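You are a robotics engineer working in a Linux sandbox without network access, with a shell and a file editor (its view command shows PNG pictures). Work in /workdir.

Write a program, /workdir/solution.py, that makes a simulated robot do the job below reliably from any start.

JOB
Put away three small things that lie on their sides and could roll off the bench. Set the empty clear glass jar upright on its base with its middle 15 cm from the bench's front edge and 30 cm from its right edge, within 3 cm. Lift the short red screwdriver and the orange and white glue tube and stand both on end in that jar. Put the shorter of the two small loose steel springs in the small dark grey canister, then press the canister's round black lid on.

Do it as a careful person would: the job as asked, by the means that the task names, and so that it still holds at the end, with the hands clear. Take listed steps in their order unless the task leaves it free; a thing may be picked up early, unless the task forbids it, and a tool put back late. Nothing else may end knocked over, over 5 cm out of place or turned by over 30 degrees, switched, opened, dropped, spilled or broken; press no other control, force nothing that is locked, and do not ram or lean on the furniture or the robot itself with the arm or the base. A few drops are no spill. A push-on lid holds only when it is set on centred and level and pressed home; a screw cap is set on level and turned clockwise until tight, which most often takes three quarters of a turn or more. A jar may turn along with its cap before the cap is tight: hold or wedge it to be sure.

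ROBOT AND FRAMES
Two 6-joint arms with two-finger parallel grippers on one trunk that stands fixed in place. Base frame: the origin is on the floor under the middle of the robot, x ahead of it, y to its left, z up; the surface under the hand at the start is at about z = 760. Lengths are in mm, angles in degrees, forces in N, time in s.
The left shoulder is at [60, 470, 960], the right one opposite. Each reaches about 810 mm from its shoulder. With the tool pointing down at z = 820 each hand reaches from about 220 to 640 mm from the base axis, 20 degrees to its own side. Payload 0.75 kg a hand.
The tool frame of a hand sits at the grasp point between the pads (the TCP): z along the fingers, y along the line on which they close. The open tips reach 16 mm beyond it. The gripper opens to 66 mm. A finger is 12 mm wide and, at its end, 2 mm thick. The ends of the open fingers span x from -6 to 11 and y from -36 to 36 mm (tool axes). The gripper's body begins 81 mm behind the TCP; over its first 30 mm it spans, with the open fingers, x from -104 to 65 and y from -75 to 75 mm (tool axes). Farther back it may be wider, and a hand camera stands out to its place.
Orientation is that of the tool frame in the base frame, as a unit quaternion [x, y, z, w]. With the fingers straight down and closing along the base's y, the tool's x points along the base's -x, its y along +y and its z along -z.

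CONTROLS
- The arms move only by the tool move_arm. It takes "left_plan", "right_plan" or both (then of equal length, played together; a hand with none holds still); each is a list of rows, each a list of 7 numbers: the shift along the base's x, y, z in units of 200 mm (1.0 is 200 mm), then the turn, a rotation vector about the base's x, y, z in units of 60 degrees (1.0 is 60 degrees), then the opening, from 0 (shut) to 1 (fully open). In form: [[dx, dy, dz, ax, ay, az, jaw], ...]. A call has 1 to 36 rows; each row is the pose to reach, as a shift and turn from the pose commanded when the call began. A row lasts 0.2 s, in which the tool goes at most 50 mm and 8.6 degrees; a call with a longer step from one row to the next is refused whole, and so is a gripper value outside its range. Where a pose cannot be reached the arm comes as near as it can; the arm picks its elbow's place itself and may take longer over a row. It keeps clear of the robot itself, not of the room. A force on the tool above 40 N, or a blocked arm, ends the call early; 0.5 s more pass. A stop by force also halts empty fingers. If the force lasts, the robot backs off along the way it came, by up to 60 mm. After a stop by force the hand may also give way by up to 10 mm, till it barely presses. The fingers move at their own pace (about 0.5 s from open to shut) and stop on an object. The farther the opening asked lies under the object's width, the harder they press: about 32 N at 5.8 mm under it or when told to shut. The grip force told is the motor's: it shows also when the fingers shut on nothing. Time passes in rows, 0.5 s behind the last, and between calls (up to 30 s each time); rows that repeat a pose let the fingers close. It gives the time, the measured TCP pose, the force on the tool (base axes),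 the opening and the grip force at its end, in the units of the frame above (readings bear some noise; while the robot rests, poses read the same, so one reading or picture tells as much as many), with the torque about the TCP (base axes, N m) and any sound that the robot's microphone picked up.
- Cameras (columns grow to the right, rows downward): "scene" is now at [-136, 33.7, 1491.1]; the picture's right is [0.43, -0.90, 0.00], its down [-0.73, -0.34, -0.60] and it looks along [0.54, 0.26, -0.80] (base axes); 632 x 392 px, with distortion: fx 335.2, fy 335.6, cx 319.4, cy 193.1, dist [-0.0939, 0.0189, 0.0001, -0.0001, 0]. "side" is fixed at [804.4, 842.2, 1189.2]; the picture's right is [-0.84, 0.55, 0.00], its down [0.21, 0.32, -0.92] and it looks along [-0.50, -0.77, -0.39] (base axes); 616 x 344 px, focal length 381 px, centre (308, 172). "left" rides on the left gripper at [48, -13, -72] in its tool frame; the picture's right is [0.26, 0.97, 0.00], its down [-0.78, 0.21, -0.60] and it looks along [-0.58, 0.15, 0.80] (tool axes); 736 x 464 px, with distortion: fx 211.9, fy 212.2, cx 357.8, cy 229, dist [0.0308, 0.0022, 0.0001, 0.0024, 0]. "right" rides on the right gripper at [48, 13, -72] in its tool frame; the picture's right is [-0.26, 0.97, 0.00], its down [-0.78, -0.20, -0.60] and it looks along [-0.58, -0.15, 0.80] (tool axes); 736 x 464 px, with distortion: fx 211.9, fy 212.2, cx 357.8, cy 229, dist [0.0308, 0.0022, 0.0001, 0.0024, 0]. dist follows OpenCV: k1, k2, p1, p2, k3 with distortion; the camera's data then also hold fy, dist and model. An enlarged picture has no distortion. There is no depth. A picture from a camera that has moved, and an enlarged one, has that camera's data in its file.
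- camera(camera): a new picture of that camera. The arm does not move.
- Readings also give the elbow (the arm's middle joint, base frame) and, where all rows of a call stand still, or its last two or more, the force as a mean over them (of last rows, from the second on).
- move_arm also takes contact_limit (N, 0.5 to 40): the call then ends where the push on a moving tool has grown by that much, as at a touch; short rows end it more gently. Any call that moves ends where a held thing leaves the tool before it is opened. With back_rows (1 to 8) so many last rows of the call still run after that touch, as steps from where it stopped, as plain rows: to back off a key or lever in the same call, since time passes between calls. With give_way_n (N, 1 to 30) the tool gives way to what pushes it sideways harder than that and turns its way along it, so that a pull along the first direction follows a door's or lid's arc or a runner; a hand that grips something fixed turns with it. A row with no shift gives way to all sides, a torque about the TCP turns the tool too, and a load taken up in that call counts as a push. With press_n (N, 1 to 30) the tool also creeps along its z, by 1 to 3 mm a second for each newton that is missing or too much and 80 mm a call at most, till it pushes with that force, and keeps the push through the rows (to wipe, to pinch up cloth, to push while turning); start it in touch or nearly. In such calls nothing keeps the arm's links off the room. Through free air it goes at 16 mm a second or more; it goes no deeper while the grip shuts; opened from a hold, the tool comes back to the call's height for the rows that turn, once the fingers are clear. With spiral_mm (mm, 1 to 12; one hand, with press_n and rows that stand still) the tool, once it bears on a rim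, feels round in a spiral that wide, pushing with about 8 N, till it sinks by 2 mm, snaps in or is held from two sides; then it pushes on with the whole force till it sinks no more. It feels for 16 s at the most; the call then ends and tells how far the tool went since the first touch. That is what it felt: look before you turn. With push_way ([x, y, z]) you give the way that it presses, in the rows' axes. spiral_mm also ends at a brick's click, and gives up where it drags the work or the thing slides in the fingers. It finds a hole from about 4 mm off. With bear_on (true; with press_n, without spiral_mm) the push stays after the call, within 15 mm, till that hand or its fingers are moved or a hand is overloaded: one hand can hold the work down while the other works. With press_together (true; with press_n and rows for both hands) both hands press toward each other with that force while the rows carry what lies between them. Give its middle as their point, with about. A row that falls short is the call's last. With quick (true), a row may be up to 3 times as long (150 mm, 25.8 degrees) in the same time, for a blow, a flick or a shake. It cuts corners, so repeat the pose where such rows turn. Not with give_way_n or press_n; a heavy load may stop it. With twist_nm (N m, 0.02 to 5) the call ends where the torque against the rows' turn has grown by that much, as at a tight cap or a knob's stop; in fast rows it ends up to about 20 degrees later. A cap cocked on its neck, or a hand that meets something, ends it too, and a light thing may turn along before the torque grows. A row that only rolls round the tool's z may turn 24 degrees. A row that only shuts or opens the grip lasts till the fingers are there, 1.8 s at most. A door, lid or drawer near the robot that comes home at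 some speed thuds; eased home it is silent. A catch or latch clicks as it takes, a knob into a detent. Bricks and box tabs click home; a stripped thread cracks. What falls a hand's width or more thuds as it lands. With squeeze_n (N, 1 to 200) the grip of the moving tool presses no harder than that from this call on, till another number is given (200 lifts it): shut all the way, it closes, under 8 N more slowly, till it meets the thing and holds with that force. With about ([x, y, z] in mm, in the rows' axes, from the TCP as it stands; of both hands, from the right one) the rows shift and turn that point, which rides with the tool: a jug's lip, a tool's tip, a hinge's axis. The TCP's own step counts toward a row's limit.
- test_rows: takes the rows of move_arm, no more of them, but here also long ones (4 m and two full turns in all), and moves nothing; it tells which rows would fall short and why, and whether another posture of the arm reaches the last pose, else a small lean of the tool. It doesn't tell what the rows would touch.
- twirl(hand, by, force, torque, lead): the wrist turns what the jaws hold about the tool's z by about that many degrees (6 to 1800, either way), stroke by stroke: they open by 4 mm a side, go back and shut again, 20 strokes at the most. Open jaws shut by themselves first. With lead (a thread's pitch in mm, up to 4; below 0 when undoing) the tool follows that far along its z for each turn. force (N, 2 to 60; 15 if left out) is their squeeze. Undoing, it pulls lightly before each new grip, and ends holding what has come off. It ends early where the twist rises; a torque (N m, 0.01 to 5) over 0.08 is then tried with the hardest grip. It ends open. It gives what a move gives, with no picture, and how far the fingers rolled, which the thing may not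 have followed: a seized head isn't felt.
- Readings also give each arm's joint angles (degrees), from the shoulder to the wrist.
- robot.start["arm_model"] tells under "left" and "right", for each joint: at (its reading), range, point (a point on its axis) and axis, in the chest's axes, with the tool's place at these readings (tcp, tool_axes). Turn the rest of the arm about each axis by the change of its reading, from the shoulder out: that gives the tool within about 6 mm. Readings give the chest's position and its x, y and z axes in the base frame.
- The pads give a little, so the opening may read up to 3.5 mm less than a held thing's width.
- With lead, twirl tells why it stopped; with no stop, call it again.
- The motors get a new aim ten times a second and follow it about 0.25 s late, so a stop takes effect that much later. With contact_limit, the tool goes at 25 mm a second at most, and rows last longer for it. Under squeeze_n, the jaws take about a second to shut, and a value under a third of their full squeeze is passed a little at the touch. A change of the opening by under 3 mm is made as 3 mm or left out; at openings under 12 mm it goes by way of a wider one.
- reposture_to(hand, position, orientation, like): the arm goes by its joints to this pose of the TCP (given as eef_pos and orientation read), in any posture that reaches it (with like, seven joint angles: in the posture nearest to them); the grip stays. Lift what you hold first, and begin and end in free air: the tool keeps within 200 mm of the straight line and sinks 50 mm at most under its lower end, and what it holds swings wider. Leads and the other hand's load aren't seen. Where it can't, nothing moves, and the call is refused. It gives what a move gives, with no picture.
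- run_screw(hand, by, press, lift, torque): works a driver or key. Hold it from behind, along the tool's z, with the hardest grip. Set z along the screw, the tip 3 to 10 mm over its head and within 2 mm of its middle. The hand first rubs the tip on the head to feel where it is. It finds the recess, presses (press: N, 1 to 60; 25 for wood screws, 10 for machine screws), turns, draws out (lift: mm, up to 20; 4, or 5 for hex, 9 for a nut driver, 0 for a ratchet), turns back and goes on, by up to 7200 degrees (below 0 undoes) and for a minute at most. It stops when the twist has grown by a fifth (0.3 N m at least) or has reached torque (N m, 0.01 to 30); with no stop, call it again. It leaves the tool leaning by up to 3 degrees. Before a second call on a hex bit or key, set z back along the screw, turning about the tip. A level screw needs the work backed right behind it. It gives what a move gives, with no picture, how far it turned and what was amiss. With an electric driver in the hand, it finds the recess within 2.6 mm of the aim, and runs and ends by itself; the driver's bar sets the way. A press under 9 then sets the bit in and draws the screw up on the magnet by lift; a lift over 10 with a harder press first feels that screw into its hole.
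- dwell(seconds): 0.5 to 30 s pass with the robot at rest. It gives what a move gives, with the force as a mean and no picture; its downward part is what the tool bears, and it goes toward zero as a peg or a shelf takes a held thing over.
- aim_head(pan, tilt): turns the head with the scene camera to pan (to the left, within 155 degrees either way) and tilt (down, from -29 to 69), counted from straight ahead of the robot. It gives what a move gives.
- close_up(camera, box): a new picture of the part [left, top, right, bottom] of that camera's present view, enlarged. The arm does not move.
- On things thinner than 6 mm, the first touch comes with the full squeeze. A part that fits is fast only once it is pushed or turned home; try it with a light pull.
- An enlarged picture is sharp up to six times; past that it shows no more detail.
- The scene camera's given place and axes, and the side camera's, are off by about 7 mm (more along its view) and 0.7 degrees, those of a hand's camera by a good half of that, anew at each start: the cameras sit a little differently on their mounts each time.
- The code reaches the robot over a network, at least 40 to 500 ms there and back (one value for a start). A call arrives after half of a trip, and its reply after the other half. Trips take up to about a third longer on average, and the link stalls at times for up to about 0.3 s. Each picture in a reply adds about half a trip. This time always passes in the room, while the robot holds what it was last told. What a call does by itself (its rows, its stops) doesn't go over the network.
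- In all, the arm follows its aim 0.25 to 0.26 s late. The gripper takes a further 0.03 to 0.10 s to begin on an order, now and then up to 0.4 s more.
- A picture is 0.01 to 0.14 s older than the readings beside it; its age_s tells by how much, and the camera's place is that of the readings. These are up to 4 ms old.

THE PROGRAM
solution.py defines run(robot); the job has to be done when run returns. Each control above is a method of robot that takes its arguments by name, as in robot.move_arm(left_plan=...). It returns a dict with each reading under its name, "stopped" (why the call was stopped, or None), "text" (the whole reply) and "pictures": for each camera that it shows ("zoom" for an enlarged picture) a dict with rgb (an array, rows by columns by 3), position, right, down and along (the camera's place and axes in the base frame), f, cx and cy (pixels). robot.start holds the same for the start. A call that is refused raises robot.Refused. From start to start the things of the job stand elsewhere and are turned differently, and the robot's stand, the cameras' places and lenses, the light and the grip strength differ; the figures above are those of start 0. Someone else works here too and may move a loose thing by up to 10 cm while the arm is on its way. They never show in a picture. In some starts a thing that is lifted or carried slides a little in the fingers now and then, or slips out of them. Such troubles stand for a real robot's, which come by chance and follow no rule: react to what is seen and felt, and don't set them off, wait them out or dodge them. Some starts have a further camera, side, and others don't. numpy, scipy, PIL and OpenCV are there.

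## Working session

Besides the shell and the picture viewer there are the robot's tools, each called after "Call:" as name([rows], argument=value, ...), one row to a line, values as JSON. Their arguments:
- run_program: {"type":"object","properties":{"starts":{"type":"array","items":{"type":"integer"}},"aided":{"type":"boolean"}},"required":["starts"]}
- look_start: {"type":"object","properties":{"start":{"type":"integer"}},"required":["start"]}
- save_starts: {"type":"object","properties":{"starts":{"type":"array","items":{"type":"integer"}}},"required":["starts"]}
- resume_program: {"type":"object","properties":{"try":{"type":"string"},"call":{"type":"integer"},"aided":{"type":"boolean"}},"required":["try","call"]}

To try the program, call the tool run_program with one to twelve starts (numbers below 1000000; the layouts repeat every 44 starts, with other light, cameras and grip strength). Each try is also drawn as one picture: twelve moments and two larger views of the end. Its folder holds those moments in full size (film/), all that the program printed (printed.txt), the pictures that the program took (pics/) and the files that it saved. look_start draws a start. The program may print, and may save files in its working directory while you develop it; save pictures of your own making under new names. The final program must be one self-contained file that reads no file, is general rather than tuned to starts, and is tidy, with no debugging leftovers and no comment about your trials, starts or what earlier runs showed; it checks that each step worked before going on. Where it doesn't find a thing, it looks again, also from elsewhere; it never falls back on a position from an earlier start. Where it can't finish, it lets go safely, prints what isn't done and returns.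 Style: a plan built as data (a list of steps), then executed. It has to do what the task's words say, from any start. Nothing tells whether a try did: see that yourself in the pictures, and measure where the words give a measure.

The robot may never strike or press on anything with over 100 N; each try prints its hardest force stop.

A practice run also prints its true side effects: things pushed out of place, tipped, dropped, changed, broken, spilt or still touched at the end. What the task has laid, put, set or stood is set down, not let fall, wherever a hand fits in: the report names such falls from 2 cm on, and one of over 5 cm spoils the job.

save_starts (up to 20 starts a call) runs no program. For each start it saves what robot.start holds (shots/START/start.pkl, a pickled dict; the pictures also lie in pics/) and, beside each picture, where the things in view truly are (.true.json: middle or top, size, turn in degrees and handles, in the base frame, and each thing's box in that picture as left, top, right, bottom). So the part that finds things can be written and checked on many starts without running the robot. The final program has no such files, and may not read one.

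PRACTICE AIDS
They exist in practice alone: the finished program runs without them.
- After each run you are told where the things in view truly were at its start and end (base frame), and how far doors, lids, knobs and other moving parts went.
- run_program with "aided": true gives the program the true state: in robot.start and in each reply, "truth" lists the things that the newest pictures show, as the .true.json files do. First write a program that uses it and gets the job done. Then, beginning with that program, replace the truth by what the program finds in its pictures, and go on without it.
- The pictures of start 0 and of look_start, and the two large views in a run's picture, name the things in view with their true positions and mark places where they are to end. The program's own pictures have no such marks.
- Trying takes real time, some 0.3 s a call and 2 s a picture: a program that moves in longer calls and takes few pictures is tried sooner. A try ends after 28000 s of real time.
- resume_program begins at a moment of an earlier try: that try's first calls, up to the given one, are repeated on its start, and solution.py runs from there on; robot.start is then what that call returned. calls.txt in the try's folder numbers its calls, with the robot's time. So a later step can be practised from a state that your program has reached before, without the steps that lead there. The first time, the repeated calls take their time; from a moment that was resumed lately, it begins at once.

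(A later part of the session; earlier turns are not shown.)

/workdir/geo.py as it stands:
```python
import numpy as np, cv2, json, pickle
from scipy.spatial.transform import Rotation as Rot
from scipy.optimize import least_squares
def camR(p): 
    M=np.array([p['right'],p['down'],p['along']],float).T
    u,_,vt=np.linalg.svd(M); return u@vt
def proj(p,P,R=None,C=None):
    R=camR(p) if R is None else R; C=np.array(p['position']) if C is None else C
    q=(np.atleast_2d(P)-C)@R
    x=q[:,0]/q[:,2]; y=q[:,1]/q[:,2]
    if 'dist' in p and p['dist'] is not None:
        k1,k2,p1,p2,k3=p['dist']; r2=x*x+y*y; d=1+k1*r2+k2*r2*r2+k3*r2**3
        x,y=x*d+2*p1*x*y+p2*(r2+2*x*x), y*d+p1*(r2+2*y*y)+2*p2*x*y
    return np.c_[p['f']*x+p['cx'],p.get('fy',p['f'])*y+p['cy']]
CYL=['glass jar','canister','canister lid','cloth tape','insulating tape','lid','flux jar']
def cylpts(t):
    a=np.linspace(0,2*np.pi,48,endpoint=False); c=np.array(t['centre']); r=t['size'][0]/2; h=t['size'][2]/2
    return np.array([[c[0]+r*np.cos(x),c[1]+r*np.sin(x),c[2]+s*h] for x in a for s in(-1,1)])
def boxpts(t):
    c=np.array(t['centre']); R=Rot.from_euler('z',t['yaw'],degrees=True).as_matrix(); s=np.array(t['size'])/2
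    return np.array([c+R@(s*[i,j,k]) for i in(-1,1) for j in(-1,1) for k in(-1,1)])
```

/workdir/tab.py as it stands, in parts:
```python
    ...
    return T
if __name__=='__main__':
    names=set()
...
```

```bash
cd /workdir; cat >> geo.py <<'E'
def fit_true_cam(p,T,names=CYL):
    R0=camR(p); C0=np.array(p['position'],float); H,W=p['rgb'].shape[:2]
    obs=[(cylpts(t),np.array(t['box'],float)) for t in T if t['name'] in names and 'box' in t and t.get('tilt',0)<3 and t['box'][0]>0 and t['box'][1]>0 and t['box'][2]<W and t['box'][3]<H]
    if len(obs)<3: return None
    def res(x):
        R=Rot.from_rotvec(x[:3]).as_matrix()@R0; C=C0+x[3:]
        out=[]
        for P,b in obs:
            u=proj(p,P,R,C); out+=list(np.r_[u.min(0),u.max(0)]-b)
        return np.r_[out,x[3:]/60]
    r=least_squares(res,np.zeros(6),loss='cauchy',f_scale=1.0,x_scale=[.01]*3+[5]*3)
    return r.x,np.median(abs(res(r.x)[:-3])),len(obs)
E
python3 -c "
from geo import *
np.set_printoptions(precision=1,suppress=True)
for s in range(14):
  d=pickle.load(open(f'shots/{s}/start.pkl','rb'))
  o=f'{s:2d}'
  for c in ['scene','right','left']:
    p=d['pictures'][c]; T=json.load(open(f'shots/{s}/pics/000_{c}.true.json'))['things']
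    f=fit_true_cam(p,T)
    if f is None: o+=' | '+c+' none'; continue
    x,e,n=f
    o+=f' | {c} rot{np.degrees(x[:3])} dC{x[3:]}'
    if c!='scene':
        tcp=np.array(d[c+'_eef_pos']); dT=p['position']+x[3:]+Rot.from_rotvec(x[:3]).apply(tcp-p['position'])-tcp
        o+=f' dTCP{dT}'
    o+=f' e{e:.1f} n{n}'
  print(o)
"
```

```text
 0 | scene rot[-0.3 -0.3  0.7] dC[-3.   6.6 -6.2] e0.2 n8 | right rot[-1.1  2.3  2.6] dC[ 17.  -16.8   1.5] dTCP[ 14.6 -16.   -0.1] e0.3 n6 | left rot[-1.9  0.4  1.7] dC[-11.1  -2.    0.6] dTCP[-12.   -3.1  -0.2] e0.3 n6
 1 | scene rot[0.7 1.  0.7] dC[  9.2 -10.1  -1.4] e0.3 n6 | right rot[-0.2  1.6  0.7] dC[12.   4.  -7.9] dTCP[10.1  4.3 -9.3] e0.1 n3 | left rot[0.9 1.1 2. ] dC[ 3.4  5.7 -3.5] dTCP[ 1.5  8.5 -4.1] e0.4 n3
 2 | scene rot[-0.2  0.1 -0.7] dC[7.5 4.4 0.7] e0.3 n7 | right rot[-0.5 -0.5  3.6] dC[ 0.7 -6.7 10.1] dTCP[ 2.1 -4.3 10.7] e0.5 n5 | left rot[-1.  -0.4  2. ] dC[ 0.9  2.2 -3.7] dTCP[ 1.   2.6 -3.6] e0.5 n5
 3 | scene rot[-0.1  0.9  0. ] dC[ 3.1 11.3 11.2] e0.3 n7 | right rot[ 0.5  0.  -0.3] dC[0.2 0.3 4.1] dTCP[0.  0.6 4. ] e0.4 n5 | left rot[ 1.4 -3.7  4.8] dC[-7.1 -7.4 -2.7] dTCP[-3.8 -1.5  0.9] e0.6 n5
 4 | scene rot[ 0.2  0.6 -0.2] dC[ 7.1  1.8 11.6] e0.1 n6 | right rot[ 1.2 -0.9  1.6] dC[  0.1 -13.2   2. ] dTCP[  1.6 -10.4   2.5] e0.3 n4 | left rot[ 1.  -1.9  0.4] dC[  5.   -5.4 -13.4] dTCP[  7.4  -3.7 -11.5] e0.6 n5
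 5 | scene rot[-1.   0.1  0.6] dC[ 6.3  4.  -6.2] e0.4 n7 | right rot[-1.   4.7 -0.3] dC[ 11.9 -10.1   8.3] dTCP[  5.8 -11.8   4.9] e0.2 n5 | left rot[ 0.3 -1.1 -3.7] dC[-4.2  4.2 -2.9] dTCP[-2.   1.4 -1.9] e0.4 n4
 6 | scene rot[-0.6  0.7  0.5] dC[ 0.8 -2.   6.1] e0.4 n7 | right rot[-0.1  0.  -2. ] dC[-0.2  0.9 -3.5] dTCP[-0.8 -0.9 -3.5] e0.5 n6 | left rot[-2.   0.   0.3] dC[-5.6 -3.1  5.8] dTCP[-5.7 -5.4  5.4] e0.3 n5
 7 | scene rot[ 1.  -0.2 -0.6] dC[ -0.5 -10.9  -6.5] e0.2 n5 | right none | left rot[ 0.7 -1.2 -3.8] dC[-9.4 -5.4 -8.9] dTCP[-7.  -7.9 -7.7] e0.2 n5
 8 | scene rot[-0.1  0.  -0.3] dC[ 13.9  10.9 -18. ] e0.3 n5 | right rot[ 0.8  2.9 -3.3] dC[ 0.7 -4.4 12.7] dTCP[-3.8 -5.9 10.2] e0.3 n4 | left none
 9 | scene rot[-0.4  0.4 -0.2] dC[ 5.3  0.9 17.5] e0.3 n7 | right rot[-0.7  1.   2.9] dC[ 9.8 -8.2 -2.8] dTCP[ 9.1 -6.6 -3.5] e0.2 n5 | left rot[-2.9 -3.6  3.2] dC[-9.2 11.8 -5.5] dTCP[-5.4 11.  -2.9] e0.2 n3
10 | scene rot[-0.2  1.2 -0.6] dC[ 8.6 -9.1  8.2] e0.2 n6 | right rot[ 4.6 -0.5 -2.8] dC[-1.5  8.5  7.7] dTCP[-1.5 11.6  7.2] e0.3 n5 | left rot[-3.7  2.5 -1.6] dC[-2.9  7.   2.6] dTCP[-5.8  0.8 -0. ] e0.2 n6
11 | scene rot[ 0.2 -0.4  0.4] dC[ 0.9 -1.2 -0.6] e0.2 n6 | right rot[0.2 0.4 3.2] dC[ -0.8 -14.9  10.2] dTCP[ -0.7 -12.    9.8] e0.2 n3 | left none
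12 | scene rot[-0.   0.8 -0.3] dC[3.7 3.  9.3] e0.4 n7 | right rot[ 1.  -0.6  0.5] dC[-7.2  2.3 -0.7] dTCP[-6.4  3.9 -0.4] e0.4 n6 | left rot[-0.5 -2.6  0.8] dC[-3.9 -6.7 -5.3] dTCP[-0.8 -6.7 -3.2] e0.3 n5
13 | scene rot[ 0.2  0.2 -0.5] dC[  1.3  -4.  -10.4] e0.3 n8 | right rot[ 1.8  1.9 -1.3] dC[ 3.7 -2.3  3.4] dTCP[ 0.9 -1.1  1.4] e0.3 n6 | left rot[ 0.6 -1.1  0.9] dC[ 3.2  0.4 -6.3] dTCP[ 4.4  1.9 -5.2] e0.4 n5
```

```bash
cd /workdir; cat > lib0.py <<'E'
import numpy as np, cv2, pickle, time
from scipy.spatial.transform import Rotation as Rot
DOWN=np.diag([-1.,1,-1])
def tool(yaw=0,pitch=0):
    # pitch>0: fingers point forward (along heading yaw)
    return Rot.from_euler('z',yaw,degrees=True).as_matrix()@Rot.from_euler('y',-pitch,degrees=True).as_matrix()@DOWN
class B:
    def __init__(s,robot):
        s.r=robot; s.last=robot.start; s.jaw={'left':1.,'right':1.}; s.log=[]
    def pose(s,h): return np.array(s.last[h+'_eef_pos']),Rot.from_quat(s.last[h+'_orientation']).as_matrix()
    def go(s,h,p=None,R=None,jaw=None,step=40,**kw):
        p0,R0=s.pose(h)
        d=np.zeros(3) if p is None else np.array(p)-p0
        w=np.zeros(3) if R is None else Rot.from_matrix(R@R0.T).as_rotvec(degrees=True)
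        if jaw is not None: s.jaw[h]=jaw
        n=int(max(1,np.ceil(np.linalg.norm(d)/step),np.ceil(np.linalg.norm(w)/7)))
        rows=[list(d*(i+1)/n/200)+list(w*(i+1)/n/60)+[s.jaw[h]] for i in range(n)]
        rows+= [rows[-1]]
        s.last=s.r.move_arm(**{h+'_plan':rows},**kw)
        return s.last
    def rec(s,tag,rep):
        s.log.append((tag,{k:v for k,v in s.last.items() if k not in('pictures','truth')},rep))
    def save(s): pickle.dump(s.log,open('log.pkl','wb'))
E
cat lib0.py > solution.py; cat >> solution.py <<'E'
def run(robot):
    b=B(robot); t=time.time()
    r=b.go('left',[540,400,930],tool(0,0)); print(r['text']); print(r.keys(), list(r['pictures']), time.time()-t); b.rec('l1',r)
    t=time.time(); r=robot.camera(camera='left'); print(r['text'], r.keys(), time.time()-t); b.rec('l1c',r)
    t=time.time(); r=robot.close_up(camera='left',box=[250,120,480,300]); print(r['text'],time.time()-t,{k:(v.shape if k=='rgb' else v) for k,v in r['pictures']['zoom'].items()}); b.rec('l1z',r)
    r=b.go('left',[575,410,850],tool(0,0)); print(r['left_eef_pos']); b.rec('l2',r)
    b.rec('l2z',robot.close_up(camera='left',box=[250,120,480,300]))
    r=b.go('left',None,None,jaw=0); b.rec('l3',r)
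    b.rec('l3z',robot.close_up(camera='left',box=[290,160,440,280]))
    b.rec('s1',robot.close_up(camera='side',box=[180,60,440,344]))
    r=b.go('right',[330,-70,880],tool(0,0)); print(r['right_eef_pos']); b.rec('r1',r)
    b.rec('r1z',robot.close_up(camera='right',box=[250,100,480,300]))
    r=b.go('right',[270,-70,860],tool(0,0)); print(r['right_eef_pos']); b.rec('r2',r)
    b.rec('s2',robot.close_up(camera='scene',box=[380,150,540,300]))
    b.save()
E
```

```text
(no output)
```

Call:
run_program(starts=[0], aided=true)

```text
start 0: the program ran to its end; ended at 9 s after 12 calls; force stops 0; side effects: none; picture: runs/004_start0/film.png
truly, at the start (base frame, mm): glass jar middle [390.0, -63.0, 792.0], turned 9.0 degrees; workbench end top [300.0, 0.0, 760.0], turned -90.0 degrees; short screwdriver middle [582.0, 403.0, 770.0], turned -99.0 degrees; glue tube middle [585.0, 439.0, 767.0], turned 23.0 degrees; short spring middle [586.0, 304.0, 764.0], turned -69.0 degrees; canister middle [239.0, -21.0, 784.0], turned 135.0 degrees; soldering iron middle [409.0, 295.0, 837.0], turned 28.0 degrees; canister lid middle [320.0, -110.0, 763.0], turned -90.0 degrees; handle rest middle [289.0, 230.0, 808.0], turned -152.0 degrees; lid middle [542.0, -59.0, 824.0], turned -155.0 degrees; slip-joint pliers middle [405.0, 272.0, 768.0], turned -155.0 degrees; slip-joint pliers handle middle [395.0, 246.0, 768.0], turned to 0.0 degrees (shut 0.0, open 28.0); insulating tape middle [393.0, 408.0, 786.0], turned -90.0 degrees; flux jar middle [542.0, -59.0, 794.0], turned -155.0 degrees; cloth tape middle [479.0, 146.0, 784.0], turned -90.0 degrees; insulating tape middle [402.0, 395.0, 768.0], turned -90.0 degrees
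truly, at the end (base frame, mm): glass jar middle [390.0, -63.0, 792.0], turned 9.0 degrees; workbench end top [300.0, 0.0, 760.0], turned -90.0 degrees; short screwdriver middle [582.0, 403.0, 770.0], turned -99.0 degrees; glue tube middle [585.0, 439.0, 767.0], turned 23.0 degrees; short spring middle [586.0, 304.0, 764.0], turned -69.0 degrees; canister middle [239.0, -21.0, 784.0], turned 135.0 degrees; gauge block middle [561.0, 427.0, 764.0], turned -163.0 degrees; glue cap middle [575.0, 461.0, 767.0], turned 23.0 degrees; canister lid middle [320.0, -110.0, 763.0], turned -90.0 degrees; pin puller middle [518.0, 431.0, 765.0], turned -156.0 degrees; iron stand middle [494.0, 355.0, 807.0], turned -165.0 degrees; bit holder middle [588.0, 349.0, 764.0], turned -160.0 degrees; second tuner key middle [618.0, 498.0, 795.0], turned to -0.0 degrees (shut 0.0, open 360.0); first tuner key middle [645.0, 485.0, 795.0], turned to -0.0 degrees (shut 0.0, open 360.0); third tuner key middle [591.0, 511.0, 795.0], turned to -0.0 degrees (shut 0.0, open 360.0); fourth tuner key middle [563.0, 524.0, 795.0], turned to -0.0 degrees (shut 0.0, open 360.0)
truly, parts that move: slip-joint pliers handle turns from 0 (shut) to 28 (open) degrees: 0 at the start, 0 to 0 on the way, 0 at the end; third tuner key turns from 0 (shut) to 360 (open) degrees: -0 at the start, -0 to -0 on the way, -0 at the end; fourth tuner key turns from 0 (shut) to 360 (open) degrees: -0 at the start, -0 to -0 on the way, -0 at the end; second tuner key turns from 0 (shut) to 360 (open) degrees: -0 at the start, -0 to -0 on the way, -0 at the end; long-nose pliers handle turns from 0 (shut) to 28 (open) degrees: -0 at the start, -0 to -0 on the way, -0 at the end; first tuner key turns from 0 (shut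) to 360 (open) degrees: -0 at the start, -0 to -0 on the way, -0 at the end; fifth tuner key turns from 0 (shut) to 360 (open) degrees: -0 at the start, -0 to -0 on the way, -0 at the end
t: 2.4
left_eef_pos: [533.8, 399.7, 929.3]
left_orientation: [-0.001, 1.0, -0.001, -0.004]
left_contact_force: [-20.3, 2.1, -1.7]
left_torque: [0.14, 0.37, 0.01]
left_finger_gap: 66.0
left_finger_force: 0.1
left_joint angles: [8.3, 27.0, 0.0, 76.8, 0.2, 76.7, 8.3]
left_elbow: [246.9, 443.0, 1199.9]
right_eef_pos: [288.3, -21.3, 1036.1]
right_orientation: [-0.002, 1.0, -0.006, -0.004]
right_contact_force: [-0.2, -0.3, -0.5]
right_torque: [-0.14, 0.02, -0.03]
right_finger_gap: 66.0
right_finger_force: 0.1
right_joint angles: [63.0, 32.5, 0.0, 47.0, 0.2, 101.4, 62.8]
right_elbow: [156.1, -282.0, 1181.0]
left joints allow a turn about the tool's z of: [180.0, -160.0]
chest position: [-0.1, 0.0, 960.2]
chest axes: [[1.0, 0.0, 0.0], [0.0, 1.0, 0.0], [0.0, 0.0, 1.0]]
head pan, tilt: [25.3, 53.4]
dict_keys(['stopped', 'text', 't', 'left_eef_pos', 'left_orientation', 'left_contact_force', 'left_torque', 'left_finger_gap', 'left_finger_force', 'left_joint angles', 'left_elbow', 'right_eef_pos', 'right_orientation', 'right_contact_force', 'right_torque', 'right_finger_gap', 'right_finger_force', 'right_joint angles', 'right_elbow', "left joints allow a turn about the tool's z of", 'chest position', 'chest axes', 'head pan, tilt', 'truth', 'pictures']) [] 1.3180618286132812
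taken dict_keys(['stopped', 'text', 'taken', 'truth', 'pictures']) 0.8179769515991211
2.58 times; it has an f, cx and cy of its own 0.5585787296295166 {'position': array([ 486.7,  387.5, 1002.2]), 'right': array([-2.578e-01,  9.662e-01,  1.000e-04]), 'down': array([0.7806, 0.2083, 0.5893]), 'along': array([ 0.5693,  0.1521, -0.8079]), 'f': 546.8, 'cx': 351.0, 'cy': 278.5, 'age_s': 0.029, 'rgb': (461, 736, 3)}
[574.0, 410.9, 849.8]
[327.0, -71.8, 878.1]
[271.8, -72.5, 853.7]
```

```bash
cd /workdir; ls runs/004_start0 runs/004_start0/pics runs/004_start0/film; cat runs/004_start0/calls.txt | cut -c1-200
```

```text
runs/004_start0:
calls.txt
film
film.png
log.pkl
pics
printed.txt
solution.py

runs/004_start0/film:
00_0s.png
01_0s.png
02_0s.png
03_5s.png
04_5s.png
05_5s.png
06_5s.png
07_5s.png
08_5s.png
09_9s.png
10_9s.png
11_9s.png

runs/004_start0/pics:
000_left.json
000_left.png
000_right.json
000_right.png
000_scene.json
000_scene.png
000_side.json
000_side.png
002_left.json
002_left.png
003_zoom.json
003_zoom.png
005_zoom.json
005_zoom.png
008_zoom.json
008_zoom.png
009_zoom.json
009_zoom.png
011_zoom.json
011_zoom.png
013_zoom.json
013_zoom.png
1 2.4 s move_arm
2 2.4 s camera
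3 2.5 s close_up
4 3.9 s move_arm
5 4.0 s close_up
6 5.4 s move_arm
7 5.4 s close_up
8 5.5 s close_up
9 7.3 s move_arm
10 7.3 s close_up
11 8.5 s move_arm
12 8.6 s close_up
```

View /workdir/runs/004_start0/pics/002_left.png

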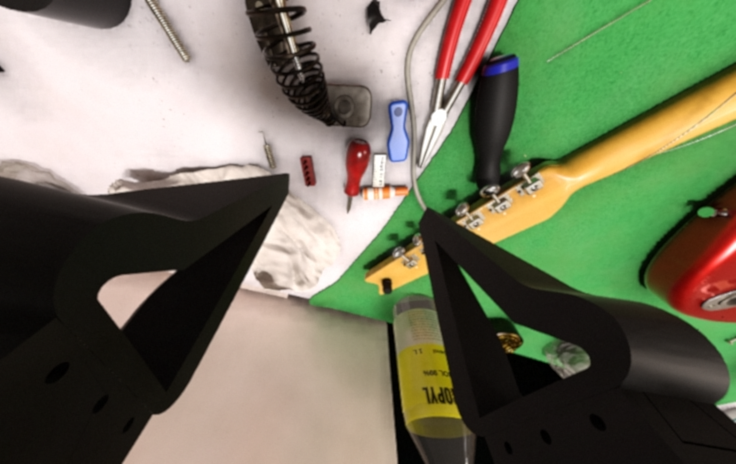

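```bash
cd /workdir; cat > mont.py <<'E'
import sys,cv2,numpy as np
def mont(files,out,cols=2,w=736,label=True):
    ims=[]
    for f in files:
        im=cv2.imread(f) if isinstance(f,str) else f
        im=cv2.resize(im,(w,int(im.shape[0]*w/im.shape[1])),interpolation=cv2.INTER_AREA if im.shape[1]>w else cv2.INTER_CUBIC)
        if label and isinstance(f,str): cv2.putText(im,f.split('/')[-1][:-4],(3,14),0,0.5,(0,255,255),1)
        ims.append(im)
    h=max(i.shape[0] for i in ims)
    ims=[np.pad(i,((0,h-i.shape[0]),(0,0),(0,0))) for i in ims]
    while len(ims)%cols: ims.append(ims[0]*0)
    cv2.imwrite(out,np.vstack([np.hstack(ims[i:i+cols]) for i in range(0,len(ims),cols)]))
if __name__=='__main__':
    mont(sys.argv[4:],sys.argv[1],int(sys.argv[2]),int(sys.argv[3]))
E
python3 mont.py v/m.png 2 736 runs/004_start0/pics/{003,005,008,009,011,013}_zoom.png
```

```text
(no output)
```

View /workdir/v/m.png

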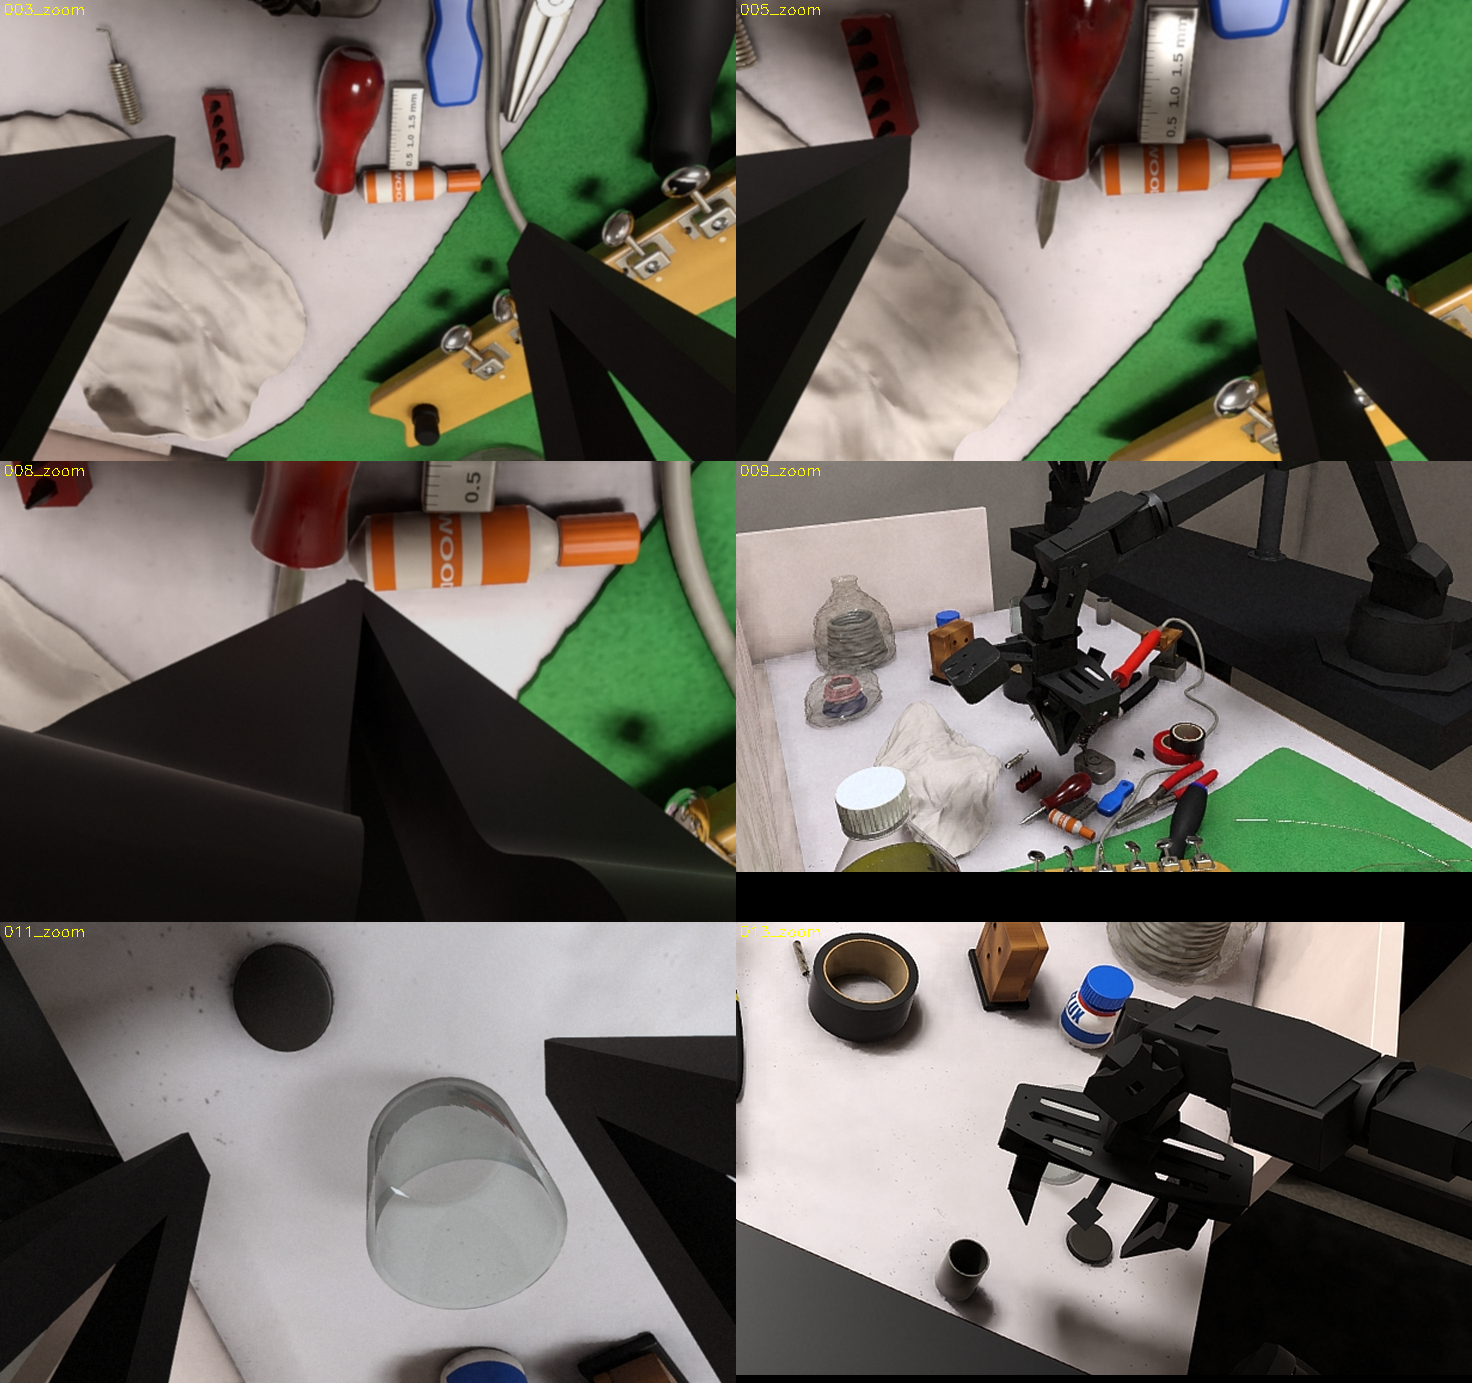

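```bash
cd /workdir; cat lib0.py > solution.py; cat >> solution.py <<'E'
def proj(p,P):
    R=np.array([p['right'],p['down'],p['along']]); q=R@(np.array(P)-p['position'])
    return p['f']*q[0]/q[2]+p['cx'],p['f']*q[1]/q[2]+p['cy']
def zoom(b,cam,P,w,h=None):
    r=b.r.camera(camera=cam); p=r['pictures'][cam]; u,v=proj(p,P); h=h or w*0.63
    z=b.r.close_up(camera=cam,box=[int(u-w/2),int(v-h/2),int(u+w/2),int(v+h/2)]); b.rec(cam,z); return z
def run(robot):
    b=B(robot)
    zoom(b,'side',[585,420,767],90)
    r=b.go('left',[620,440,830],tool(0,0))
    zoom(b,'left',[585,435,767],150)
    r=b.go('left',[620,310,830],tool(0,0))
    zoom(b,'left',[586,304,764],120)
    r=b.go('left',[560,310,950],tool(0,0))
    r=b.go('right',[340,-110,880],tool(0,0))
    r=b.go('right',[320,-110,815],tool(0,0))
    zoom(b,'right',[320,-110,765],150)
    r=b.go('right',[320,-110,900],tool(0,0))
    r=b.go('right',[250,-21,860],tool(0,0))
    zoom(b,'right',[239,-21,795],170)
    # look at right fingers with left camera
    r=b.go('right',[420,20,930],tool(0,0),jaw=0.3)
    r=b.go('left',[450,330,960],tool(-90,0))
    r=b.go('left',[435,180,920],tool(-90,50))
    z=zoom(b,'left',[420,20,965],260)
    print(b.last['text'])
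    b.save()
E
```

```text
(no output)
```

Call:
run_program(starts=[0], aided=true)

```text
start 0: the program ran to its end; ended at 20 s after 22 calls; force stops 0; side effects: none; picture: runs/005_start0/film.png
truly, at the start (base frame, mm): glass jar middle [390.0, -63.0, 792.0], turned 9.0 degrees; workbench end top [300.0, 0.0, 760.0], turned -90.0 degrees; short screwdriver middle [582.0, 403.0, 770.0], turned -99.0 degrees; glue tube middle [585.0, 439.0, 767.0], turned 23.0 degrees; short spring middle [586.0, 304.0, 764.0], turned -69.0 degrees; canister middle [239.0, -21.0, 784.0], turned 135.0 degrees; soldering iron middle [409.0, 295.0, 837.0], turned 28.0 degrees; canister lid middle [320.0, -110.0, 763.0], turned -90.0 degrees; handle rest middle [289.0, 230.0, 808.0], turned -152.0 degrees; lid middle [542.0, -59.0, 824.0], turned -155.0 degrees; slip-joint pliers middle [405.0, 272.0, 768.0], turned -155.0 degrees; slip-joint pliers handle middle [395.0, 246.0, 768.0], turned to 0.0 degrees (shut 0.0, open 28.0); insulating tape middle [393.0, 408.0, 786.0], turned -90.0 degrees; flux jar middle [542.0, -59.0, 794.0], turned -155.0 degrees; cloth tape middle [479.0, 146.0, 784.0], turned -90.0 degrees; insulating tape middle [402.0, 395.0, 768.0], turned -90.0 degrees
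truly, at the end (base frame, mm): glass jar middle [406.0, -112.0, 792.0], turned 12.0 degrees; workbench end top [300.0, 0.0, 760.0], turned -90.0 degrees; short screwdriver middle [582.0, 403.0, 770.0], turned -99.0 degrees; glue tube middle [585.0, 439.0, 767.0], turned 23.0 degrees; short spring middle [586.0, 304.0, 764.0], turned -69.0 degrees; canister middle [239.0, -21.0, 784.0], turned 135.0 degrees; soldering iron middle [409.0, 295.0, 837.0], turned 28.0 degrees; cloth tape middle [479.0, 146.0, 784.0], turned -90.0 degrees; lid middle [542.0, -59.0, 824.0], turned -155.0 degrees; slip-joint pliers handle middle [395.0, 246.0, 768.0], turned to 0.0 degrees (shut 0.0, open 28.0); long spring middle [506.0, 217.0, 764.0], turned -55.0 degrees; slip-joint pliers middle [405.0, 272.0, 768.0], turned -155.0 degrees; canister lid middle [320.0, -110.0, 763.0], turned -90.0 degrees; flux jar middle [542.0, -59.0, 794.0], turned -155.0 degrees; drilling block middle [566.0, 31.0, 802.0], turned -152.0 degrees; handle rest middle [289.0, 230.0, 808.0], turned -152.0 degrees
truly, parts that move: slip-joint pliers handle turns from 0 (shut) to 28 (open) degrees: 0 at the start, 0 to 0 on the way, 0 at the end; first tuner key turns from 0 (shut) to 360 (open) degrees: -0 at the start, -0 to -0 on the way, -0 at the end; second tuner key turns from 0 (shut) to 360 (open) degrees: -0 at the start, -0 to -0 on the way, -0 at the end; third tuner key turns from 0 (shut) to 360 (open) degrees: -0 at the start, -0 to -0 on the way, -0 at the end; fourth tuner key turns from 0 (shut) to 360 (open) degrees: -0 at the start, -0 to -0 on the way, -0 at the end
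t: 19.7
left_eef_pos: [434.5, 180.8, 934.7]
left_orientation: [0.635, 0.645, -0.289, 0.313]
left_contact_force: [4.3, -0.2, 5.6]
left_torque: [-0.02, 0.21, -0.32]
left_finger_gap: 66.0
left_finger_force: 0.1
left_joint angles: [20.2, 16.6, 0.0, 107.5, 63.1, 52.6, -108.4]
left_elbow: [194.1, 421.0, 1230.1]
right_eef_pos: [387.9, 16.3, 918.1]
right_orientation: [0.003, 1.0, 0.004, 0.002]
right_contact_force: [-3.7, -5.7, 1.6]
right_torque: [0.21, -0.18, -0.02]
right_finger_gap: 20.1
right_finger_force: 0.1
right_joint angles: [56.0, 62.4, 0.0, 13.8, 0.1, 103.4, 56.3]
right_elbow: [223.9, -227.0, 1046.1]
left joints allow a turn about the tool's z of: [60.0, -280.0]
chest position: [-0.1, 0.0, 960.2]
chest axes: [[1.0, 0.0, 0.0], [0.0, 1.0, 0.0], [0.0, 0.0, 1.0]]
head pan, tilt: [25.3, 53.4]
```

```bash
cd /workdir; python3 mont.py v/m.png 2 736 runs/005_start0/pics/*_zoom.png
```

```text
(no output)
```

View /workdir/v/m.png

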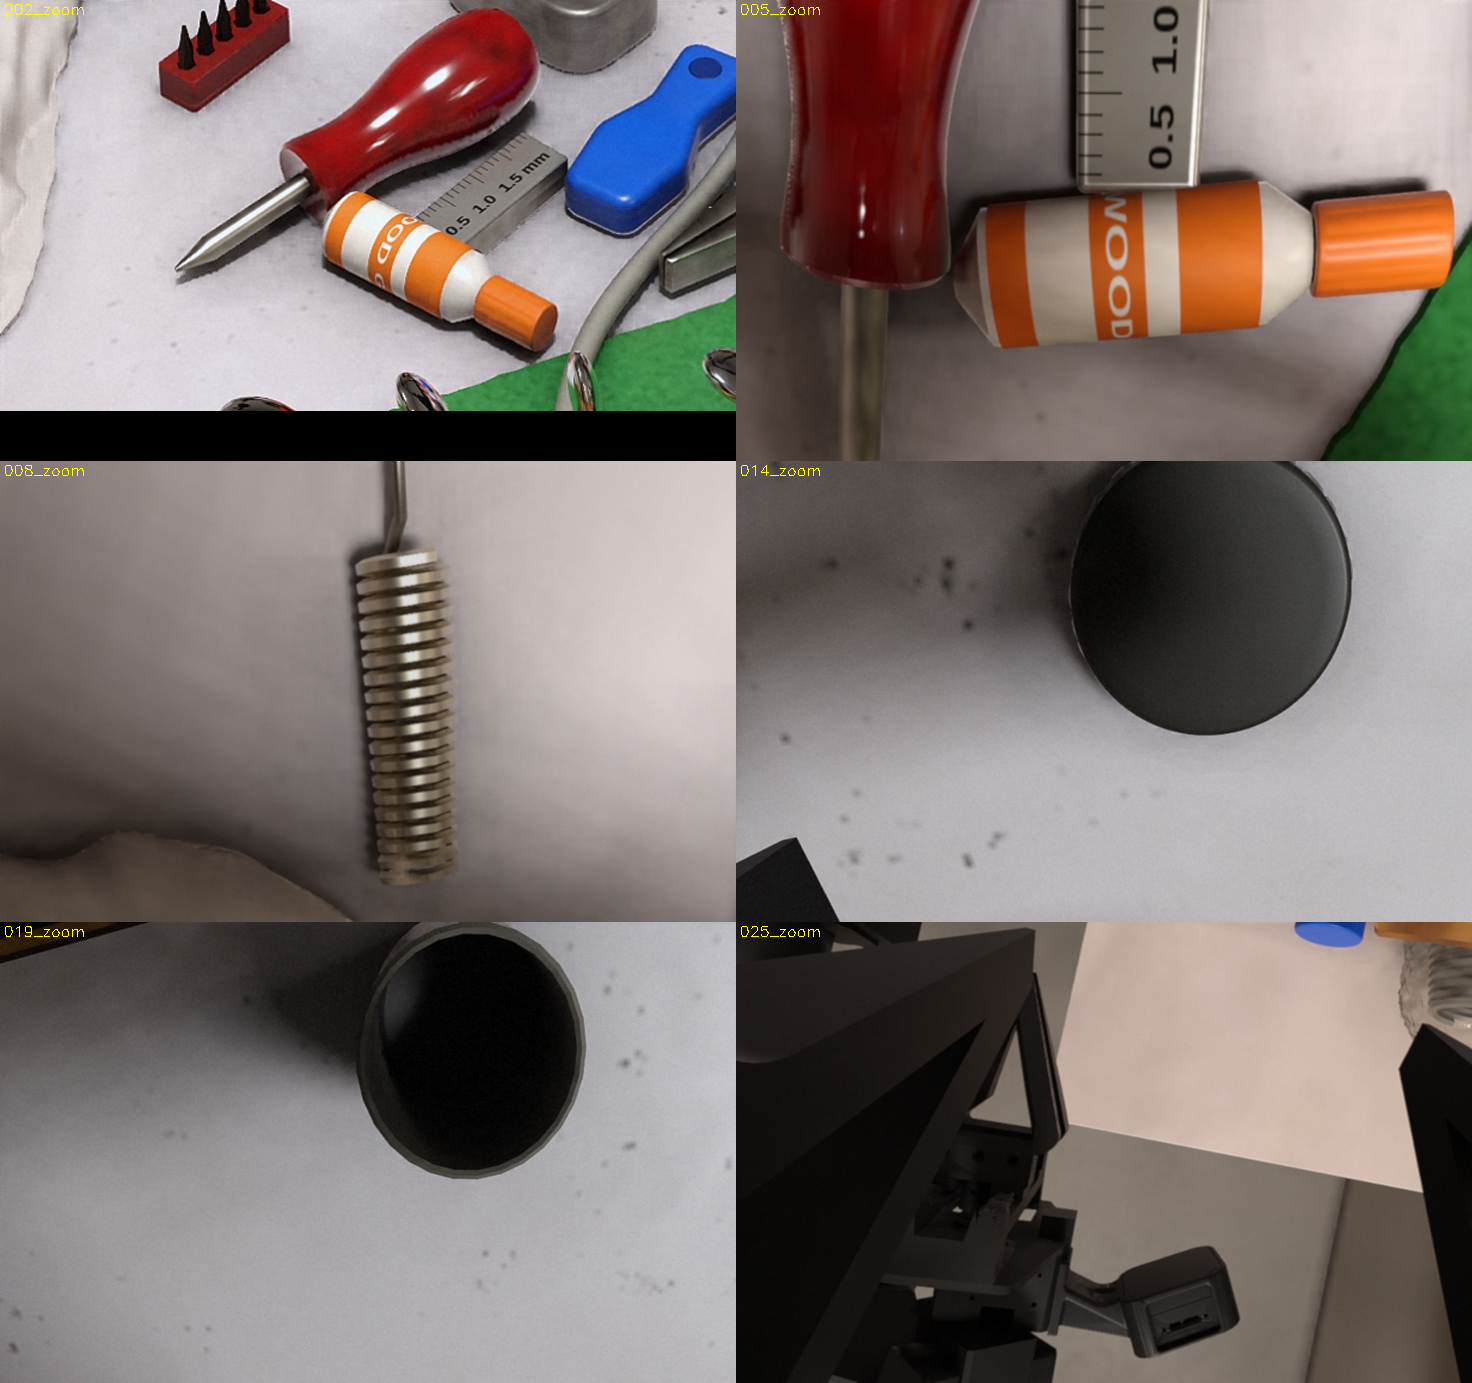

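```bash
cd /workdir; cat lib0.py > solution.py; cat >> solution.py <<'E'
def run(robot):
    b=B(robot); rng=np.random.default_rng(1)
    def shot(h,tag):
        r=robot.camera(camera=h); b.rec(tag,r)
    b.go('right',[300,-330,1080],tool(0,0))
    for i in range(44):
        if i%2==0 or i>30:
            if i<22: c=np.array([rng.uniform(440,560),rng.uniform(250,450),rng.uniform(950,1020)])
            else: c=np.array([rng.uniform(280,400),rng.uniform(0,160),rng.uniform(950,1020)])
            yaw=rng.uniform(-90,90) if i<22 else rng.uniform(-150,60); pit=rng.uniform(-25,35)
        else:
            c=c+rng.uniform(-15,15,3)
        try: b.go('left',c,tool(yaw,pit))
        except robot.Refused as e: print(e); continue
        shot('left','L')
    b.go('left',[400,450,1050],tool(0,0))
    for i in range(30):
        if i%2==0:
            c=np.array([rng.uniform(250,420),rng.uniform(-110,60),rng.uniform(930,1000)])
            yaw=rng.uniform(-30,110); pit=rng.uniform(0,35)
        else: c=c+rng.uniform(-15,15,3)
        b.go('right',c,tool(yaw,pit)); shot('right','R')
    b.log.append(('start',{k:v for k,v in robot.start.items() if k!='pictures'},robot.start))
    b.save()
E
```

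```text
(no output)
```

Call:
run_program(starts=[3,10], aided=true)

```text
start 3: the program ran to its end; ended at 219 s after 150 calls; force stops 0; side effects: none; picture: runs/006_start3/film.png
truly, at the start (base frame, mm): glass jar middle [424.0, -38.0, 792.0], turned 104.0 degrees; workbench end top [300.0, 0.0, 760.0], turned -90.0 degrees; short screwdriver middle [582.0, 403.0, 770.0], turned -99.0 degrees; glue tube middle [585.0, 439.0, 767.0], turned 23.0 degrees; short spring middle [586.0, 304.0, 764.0], turned -69.0 degrees; canister middle [277.0, 23.0, 784.0], turned 60.0 degrees; soldering iron middle [409.0, 295.0, 837.0], turned 28.0 degrees; canister lid middle [320.0, -110.0, 763.0], turned -90.0 degrees; lid middle [542.0, -59.0, 824.0], turned -155.0 degrees; handle rest middle [289.0, 230.0, 808.0], turned -152.0 degrees; flux jar middle [542.0, -59.0, 794.0], turned -155.0 degrees; drilling block middle [566.0, 31.0, 802.0], turned -152.0 degrees; cloth tape middle [479.0, 146.0, 784.0], turned -90.0 degrees; slip-joint pliers middle [405.0, 272.0, 768.0], turned -155.0 degrees; slip-joint pliers handle middle [395.0, 246.0, 768.0], turned to 0.0 degrees (shut 0.0, open 28.0); insulating tape middle [393.0, 408.0, 786.0], turned -90.0 degrees
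truly, at the end (base frame, mm): glass jar middle [424.0, -38.0, 792.0], turned 104.0 degrees; workbench end top [300.0, 0.0, 760.0], turned -90.0 degrees; short screwdriver middle [582.0, 403.0, 770.0], turned -99.0 degrees; glue tube middle [585.0, 439.0, 767.0], turned 23.0 degrees; short spring middle [586.0, 304.0, 764.0], turned -69.0 degrees; canister middle [277.0, 23.0, 784.0], turned 60.0 degrees; canister lid middle [320.0, -110.0, 763.0], turned -90.0 degrees; lid middle [542.0, -59.0, 824.0], turned -155.0 degrees; flux jar middle [542.0, -59.0, 794.0], turned -155.0 degrees; cloth tape middle [479.0, 146.0, 784.0], turned -90.0 degrees; drilling block middle [566.0, 31.0, 802.0], turned -152.0 degrees; insulating tape middle [393.0, 408.0, 786.0], turned -90.0 degrees; soldering iron middle [409.0, 295.0, 837.0], turned 28.0 degrees; handle rest middle [289.0, 230.0, 808.0], turned -152.0 degrees; insulating tape middle [402.0, 395.0, 768.0], turned -90.0 degrees; long-nose pliers handle middle [449.0, 448.0, 766.0], turned to -0.0 degrees (shut 0.0, open 28.0)
truly, parts that move: slip-joint pliers handle turns from 0 (shut) to 28 (open) degrees: 0 at the start, 0 to 0 on the way, 0 at the end; fifth tuner key turns from 0 (shut) to 360 (open) degrees: -0 at the start, -0 to -0 on the way, -0 at the end; fourth tuner key turns from 0 (shut) to 360 (open) degrees: -0 at the start, -0 to -0 on the way, -0 at the end; sixth tuner key turns from 0 (shut) to 360 (open) degrees: -0 at the start, -0 to -0 on the way, -0 at the end; long-nose pliers handle turns from 0 (shut) to 28 (open) degrees: -0 at the start, -0 to -0 on the way, -0 at the end; third tuner key turns from 0 (shut) to 360 (open) degrees: -0 at the start, -0 to -0 on the way, -0 at the end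; second tuner key turns from 0 (shut) to 360 (open) degrees: -0 at the start, -0 to -0 on the way, -0 at the end; first tuner key turns from 0 (shut) to 360 (open) degrees: -0 at the start, -0 to -0 on the way, -0 at the end

start 10: the program ran to its end; ended at 206 s after 150 calls; force stops 0; side effects: none; picture: runs/006_start10/film.png
truly, at the start (base frame, mm): glass jar middle [463.0, -57.0, 792.0], turned -93.0 degrees; workbench end top [300.0, 0.0, 760.0], turned -90.0 degrees; short screwdriver middle [582.0, 403.0, 770.0], turned -99.0 degrees; glue tube middle [585.0, 439.0, 767.0], turned 23.0 degrees; short spring middle [586.0, 305.0, 764.0], turned -69.0 degrees; canister middle [358.0, 35.0, 784.0], turned 70.0 degrees; soldering iron middle [409.0, 295.0, 837.0], turned 28.0 degrees; handle rest middle [289.0, 230.0, 808.0], turned -152.0 degrees; slip-joint pliers middle [405.0, 272.0, 768.0], turned -155.0 degrees; slip-joint pliers handle middle [395.0, 246.0, 768.0], turned to 0.0 degrees (shut 0.0, open 28.0); canister lid middle [320.0, -110.0, 763.0], turned -90.0 degrees; insulating tape middle [393.0, 408.0, 786.0], turned -90.0 degrees; insulating tape middle [402.0, 395.0, 768.0], turned -90.0 degrees; cloth tape middle [479.0, 146.0, 784.0], turned -90.0 degrees; tape scrap middle [447.0, 382.0, 766.0], turned -90.0 degrees; long spring middle [506.0, 217.0, 764.0], turned -55.0 degrees
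truly, at the end (base frame, mm): glass jar middle [463.0, -57.0, 792.0], turned -93.0 degrees; workbench end top [300.0, 0.0, 760.0], turned -90.0 degrees; short screwdriver middle [582.0, 403.0, 770.0], turned -99.0 degrees; glue tube middle [585.0, 439.0, 767.0], turned 23.0 degrees; short spring middle [586.0, 305.0, 764.0], turned -69.0 degrees; canister middle [358.0, 35.0, 784.0], turned 70.0 degrees; canister lid middle [320.0, -110.0, 763.0], turned -90.0 degrees; lid middle [542.0, -59.0, 824.0], turned -155.0 degrees; soldering iron middle [409.0, 295.0, 837.0], turned 28.0 degrees; insulating tape middle [393.0, 408.0, 786.0], turned -90.0 degrees; cloth tape middle [479.0, 146.0, 784.0], turned -90.0 degrees; flux jar middle [542.0, -59.0, 794.0], turned -155.0 degrees; drilling block middle [566.0, 32.0, 802.0], turned -152.0 degrees; handle rest middle [289.0, 230.0, 808.0], turned -152.0 degrees; insulating tape middle [402.0, 395.0, 768.0], turned -90.0 degrees; long-nose pliers handle middle [449.0, 448.0, 766.0], turned to -0.0 degrees (shut 0.0, open 28.0)
truly, parts that move: slip-joint pliers handle turns from 0 (shut) to 28 (open) degrees: 0 at the start, 0 to 0 on the way, 0 at the end; fifth tuner key turns from 0 (shut) to 360 (open) degrees: -0 at the start, -0 to -0 on the way, -0 at the end; fourth tuner key turns from 0 (shut) to 360 (open) degrees: -0 at the start, -0 to -0 on the way, -0 at the end; sixth tuner key turns from 0 (shut) to 360 (open) degrees: -0 at the start, -0 to -0 on the way, -0 at the end; long-nose pliers handle turns from 0 (shut) to 28 (open) degrees: -0 at the start, -0 to -0 on the way, -0 at the end; third tuner key turns from 0 (shut) to 360 (open) degrees: -0 at the start, -0 to -0 on the way, -0 at the end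; second tuner key turns from 0 (shut) to 360 (open) degrees: -0 at the start, -0 to -0 on the way, -0 at the end; first tuner key turns from 0 (shut) to 360 (open) degrees: -0 at the start, -0 to -0 on the way, -0 at the end
```

```bash
cd /workdir; cat > calib1.py <<'E'
from geo import *
import sys
np.set_printoptions(precision=1,suppress=True,linewidth=200)
def fk(model,q):
    R=np.eye(3); t=np.zeros(3)
    for a,at,pt,qq in zip(model['axis'],model['at'],model['point'],q):
        a=np.array(a,float)
        if not a.any(): continue
        Rj=Rot.from_rotvec(a/np.linalg.norm(a)*np.radians(qq-at)).as_matrix(); pt=np.array(pt)
        t=t+R@(pt-Rj@pt); R=R@Rj
    return R@np.array(model['tcp'])+t+[0,0,960.2], R@np.array(model['tool_axes']).T
def load(run):
    L=pickle.load(open(f'runs/{run}/log.pkl','rb')); st=L[-1][2]; D={'left':[],'right':[]}
    for tag,rd,rep in L[:-1]:
        h='left' if tag=='L' else 'right'; p=rep['pictures'][h]; T=rep['truth']
        T=T['things'] if isinstance(T,dict) else T
        D[h].append(dict(p=p,T=T,q=np.array(rd[h+'_joint angles']),tcp=np.array(rd[h+'_eef_pos']),R=Rot.from_quat(rd[h+'_orientation']).as_matrix()))
    return st,D
if __name__=='__main__':
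    st,D=load(sys.argv[1])
    print(str(D['left'][0]['T'])[:300])
    for h in D:
        for d in D[h][:24]:
            f=fit_true_cam(d['p'],d['T'])
            P,R=fk(st['arm_model'][h],d['q'])
            if f is None: continue
            x,e,n=f; p=d['p']
            dT=p['position']+x[3:]+Rot.from_rotvec(x[:3]).apply(d['tcp']-p['position'])-d['tcp']
            print(h[0],d['q'][[0,1,3,4,5,6]].round(),'fk',P-d['tcp'],'rot',np.degrees(x[:3]),'dT',dT,f'{e:.1f}',n)
E
python3 calib1.py 006_start3
```

```text
[{'name': 'glass jar', 'centre': [424.0, -38.0, 792.0], 'size': [62.0, 62.0, 65.0], 'yaw': 104.0, 'tilt': 0, 'foot_top_z': [760.0, 825.0]}, {'name': 'workbench end', 'top': [300.0, 0.0, 760.0], 'size': [340.0, 150.0], 'yaw': -90.0}, {'name': 'short screwdriver', 'centre': [582.0, 403.0, 770.0], 'siz
```

```bash
cd /workdir; ls runs/006_start3/pics | head -14; python3 mont.py v/m.png 3 490 $(ls runs/006_start3/pics/*_left.png | sed -n '2p;6p;12p;26p;32p;40p') $(ls runs/006_start10/pics/*_right.png | sed -n '2p;8p;14p')
```

```text
000_left.json
000_left.png
000_right.json
000_right.png
000_scene.json
000_scene.png
000_side.json
000_side.png
004_left.json
004_left.png
006_left.json
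006_left.png
009_left.json
009_left.png
```

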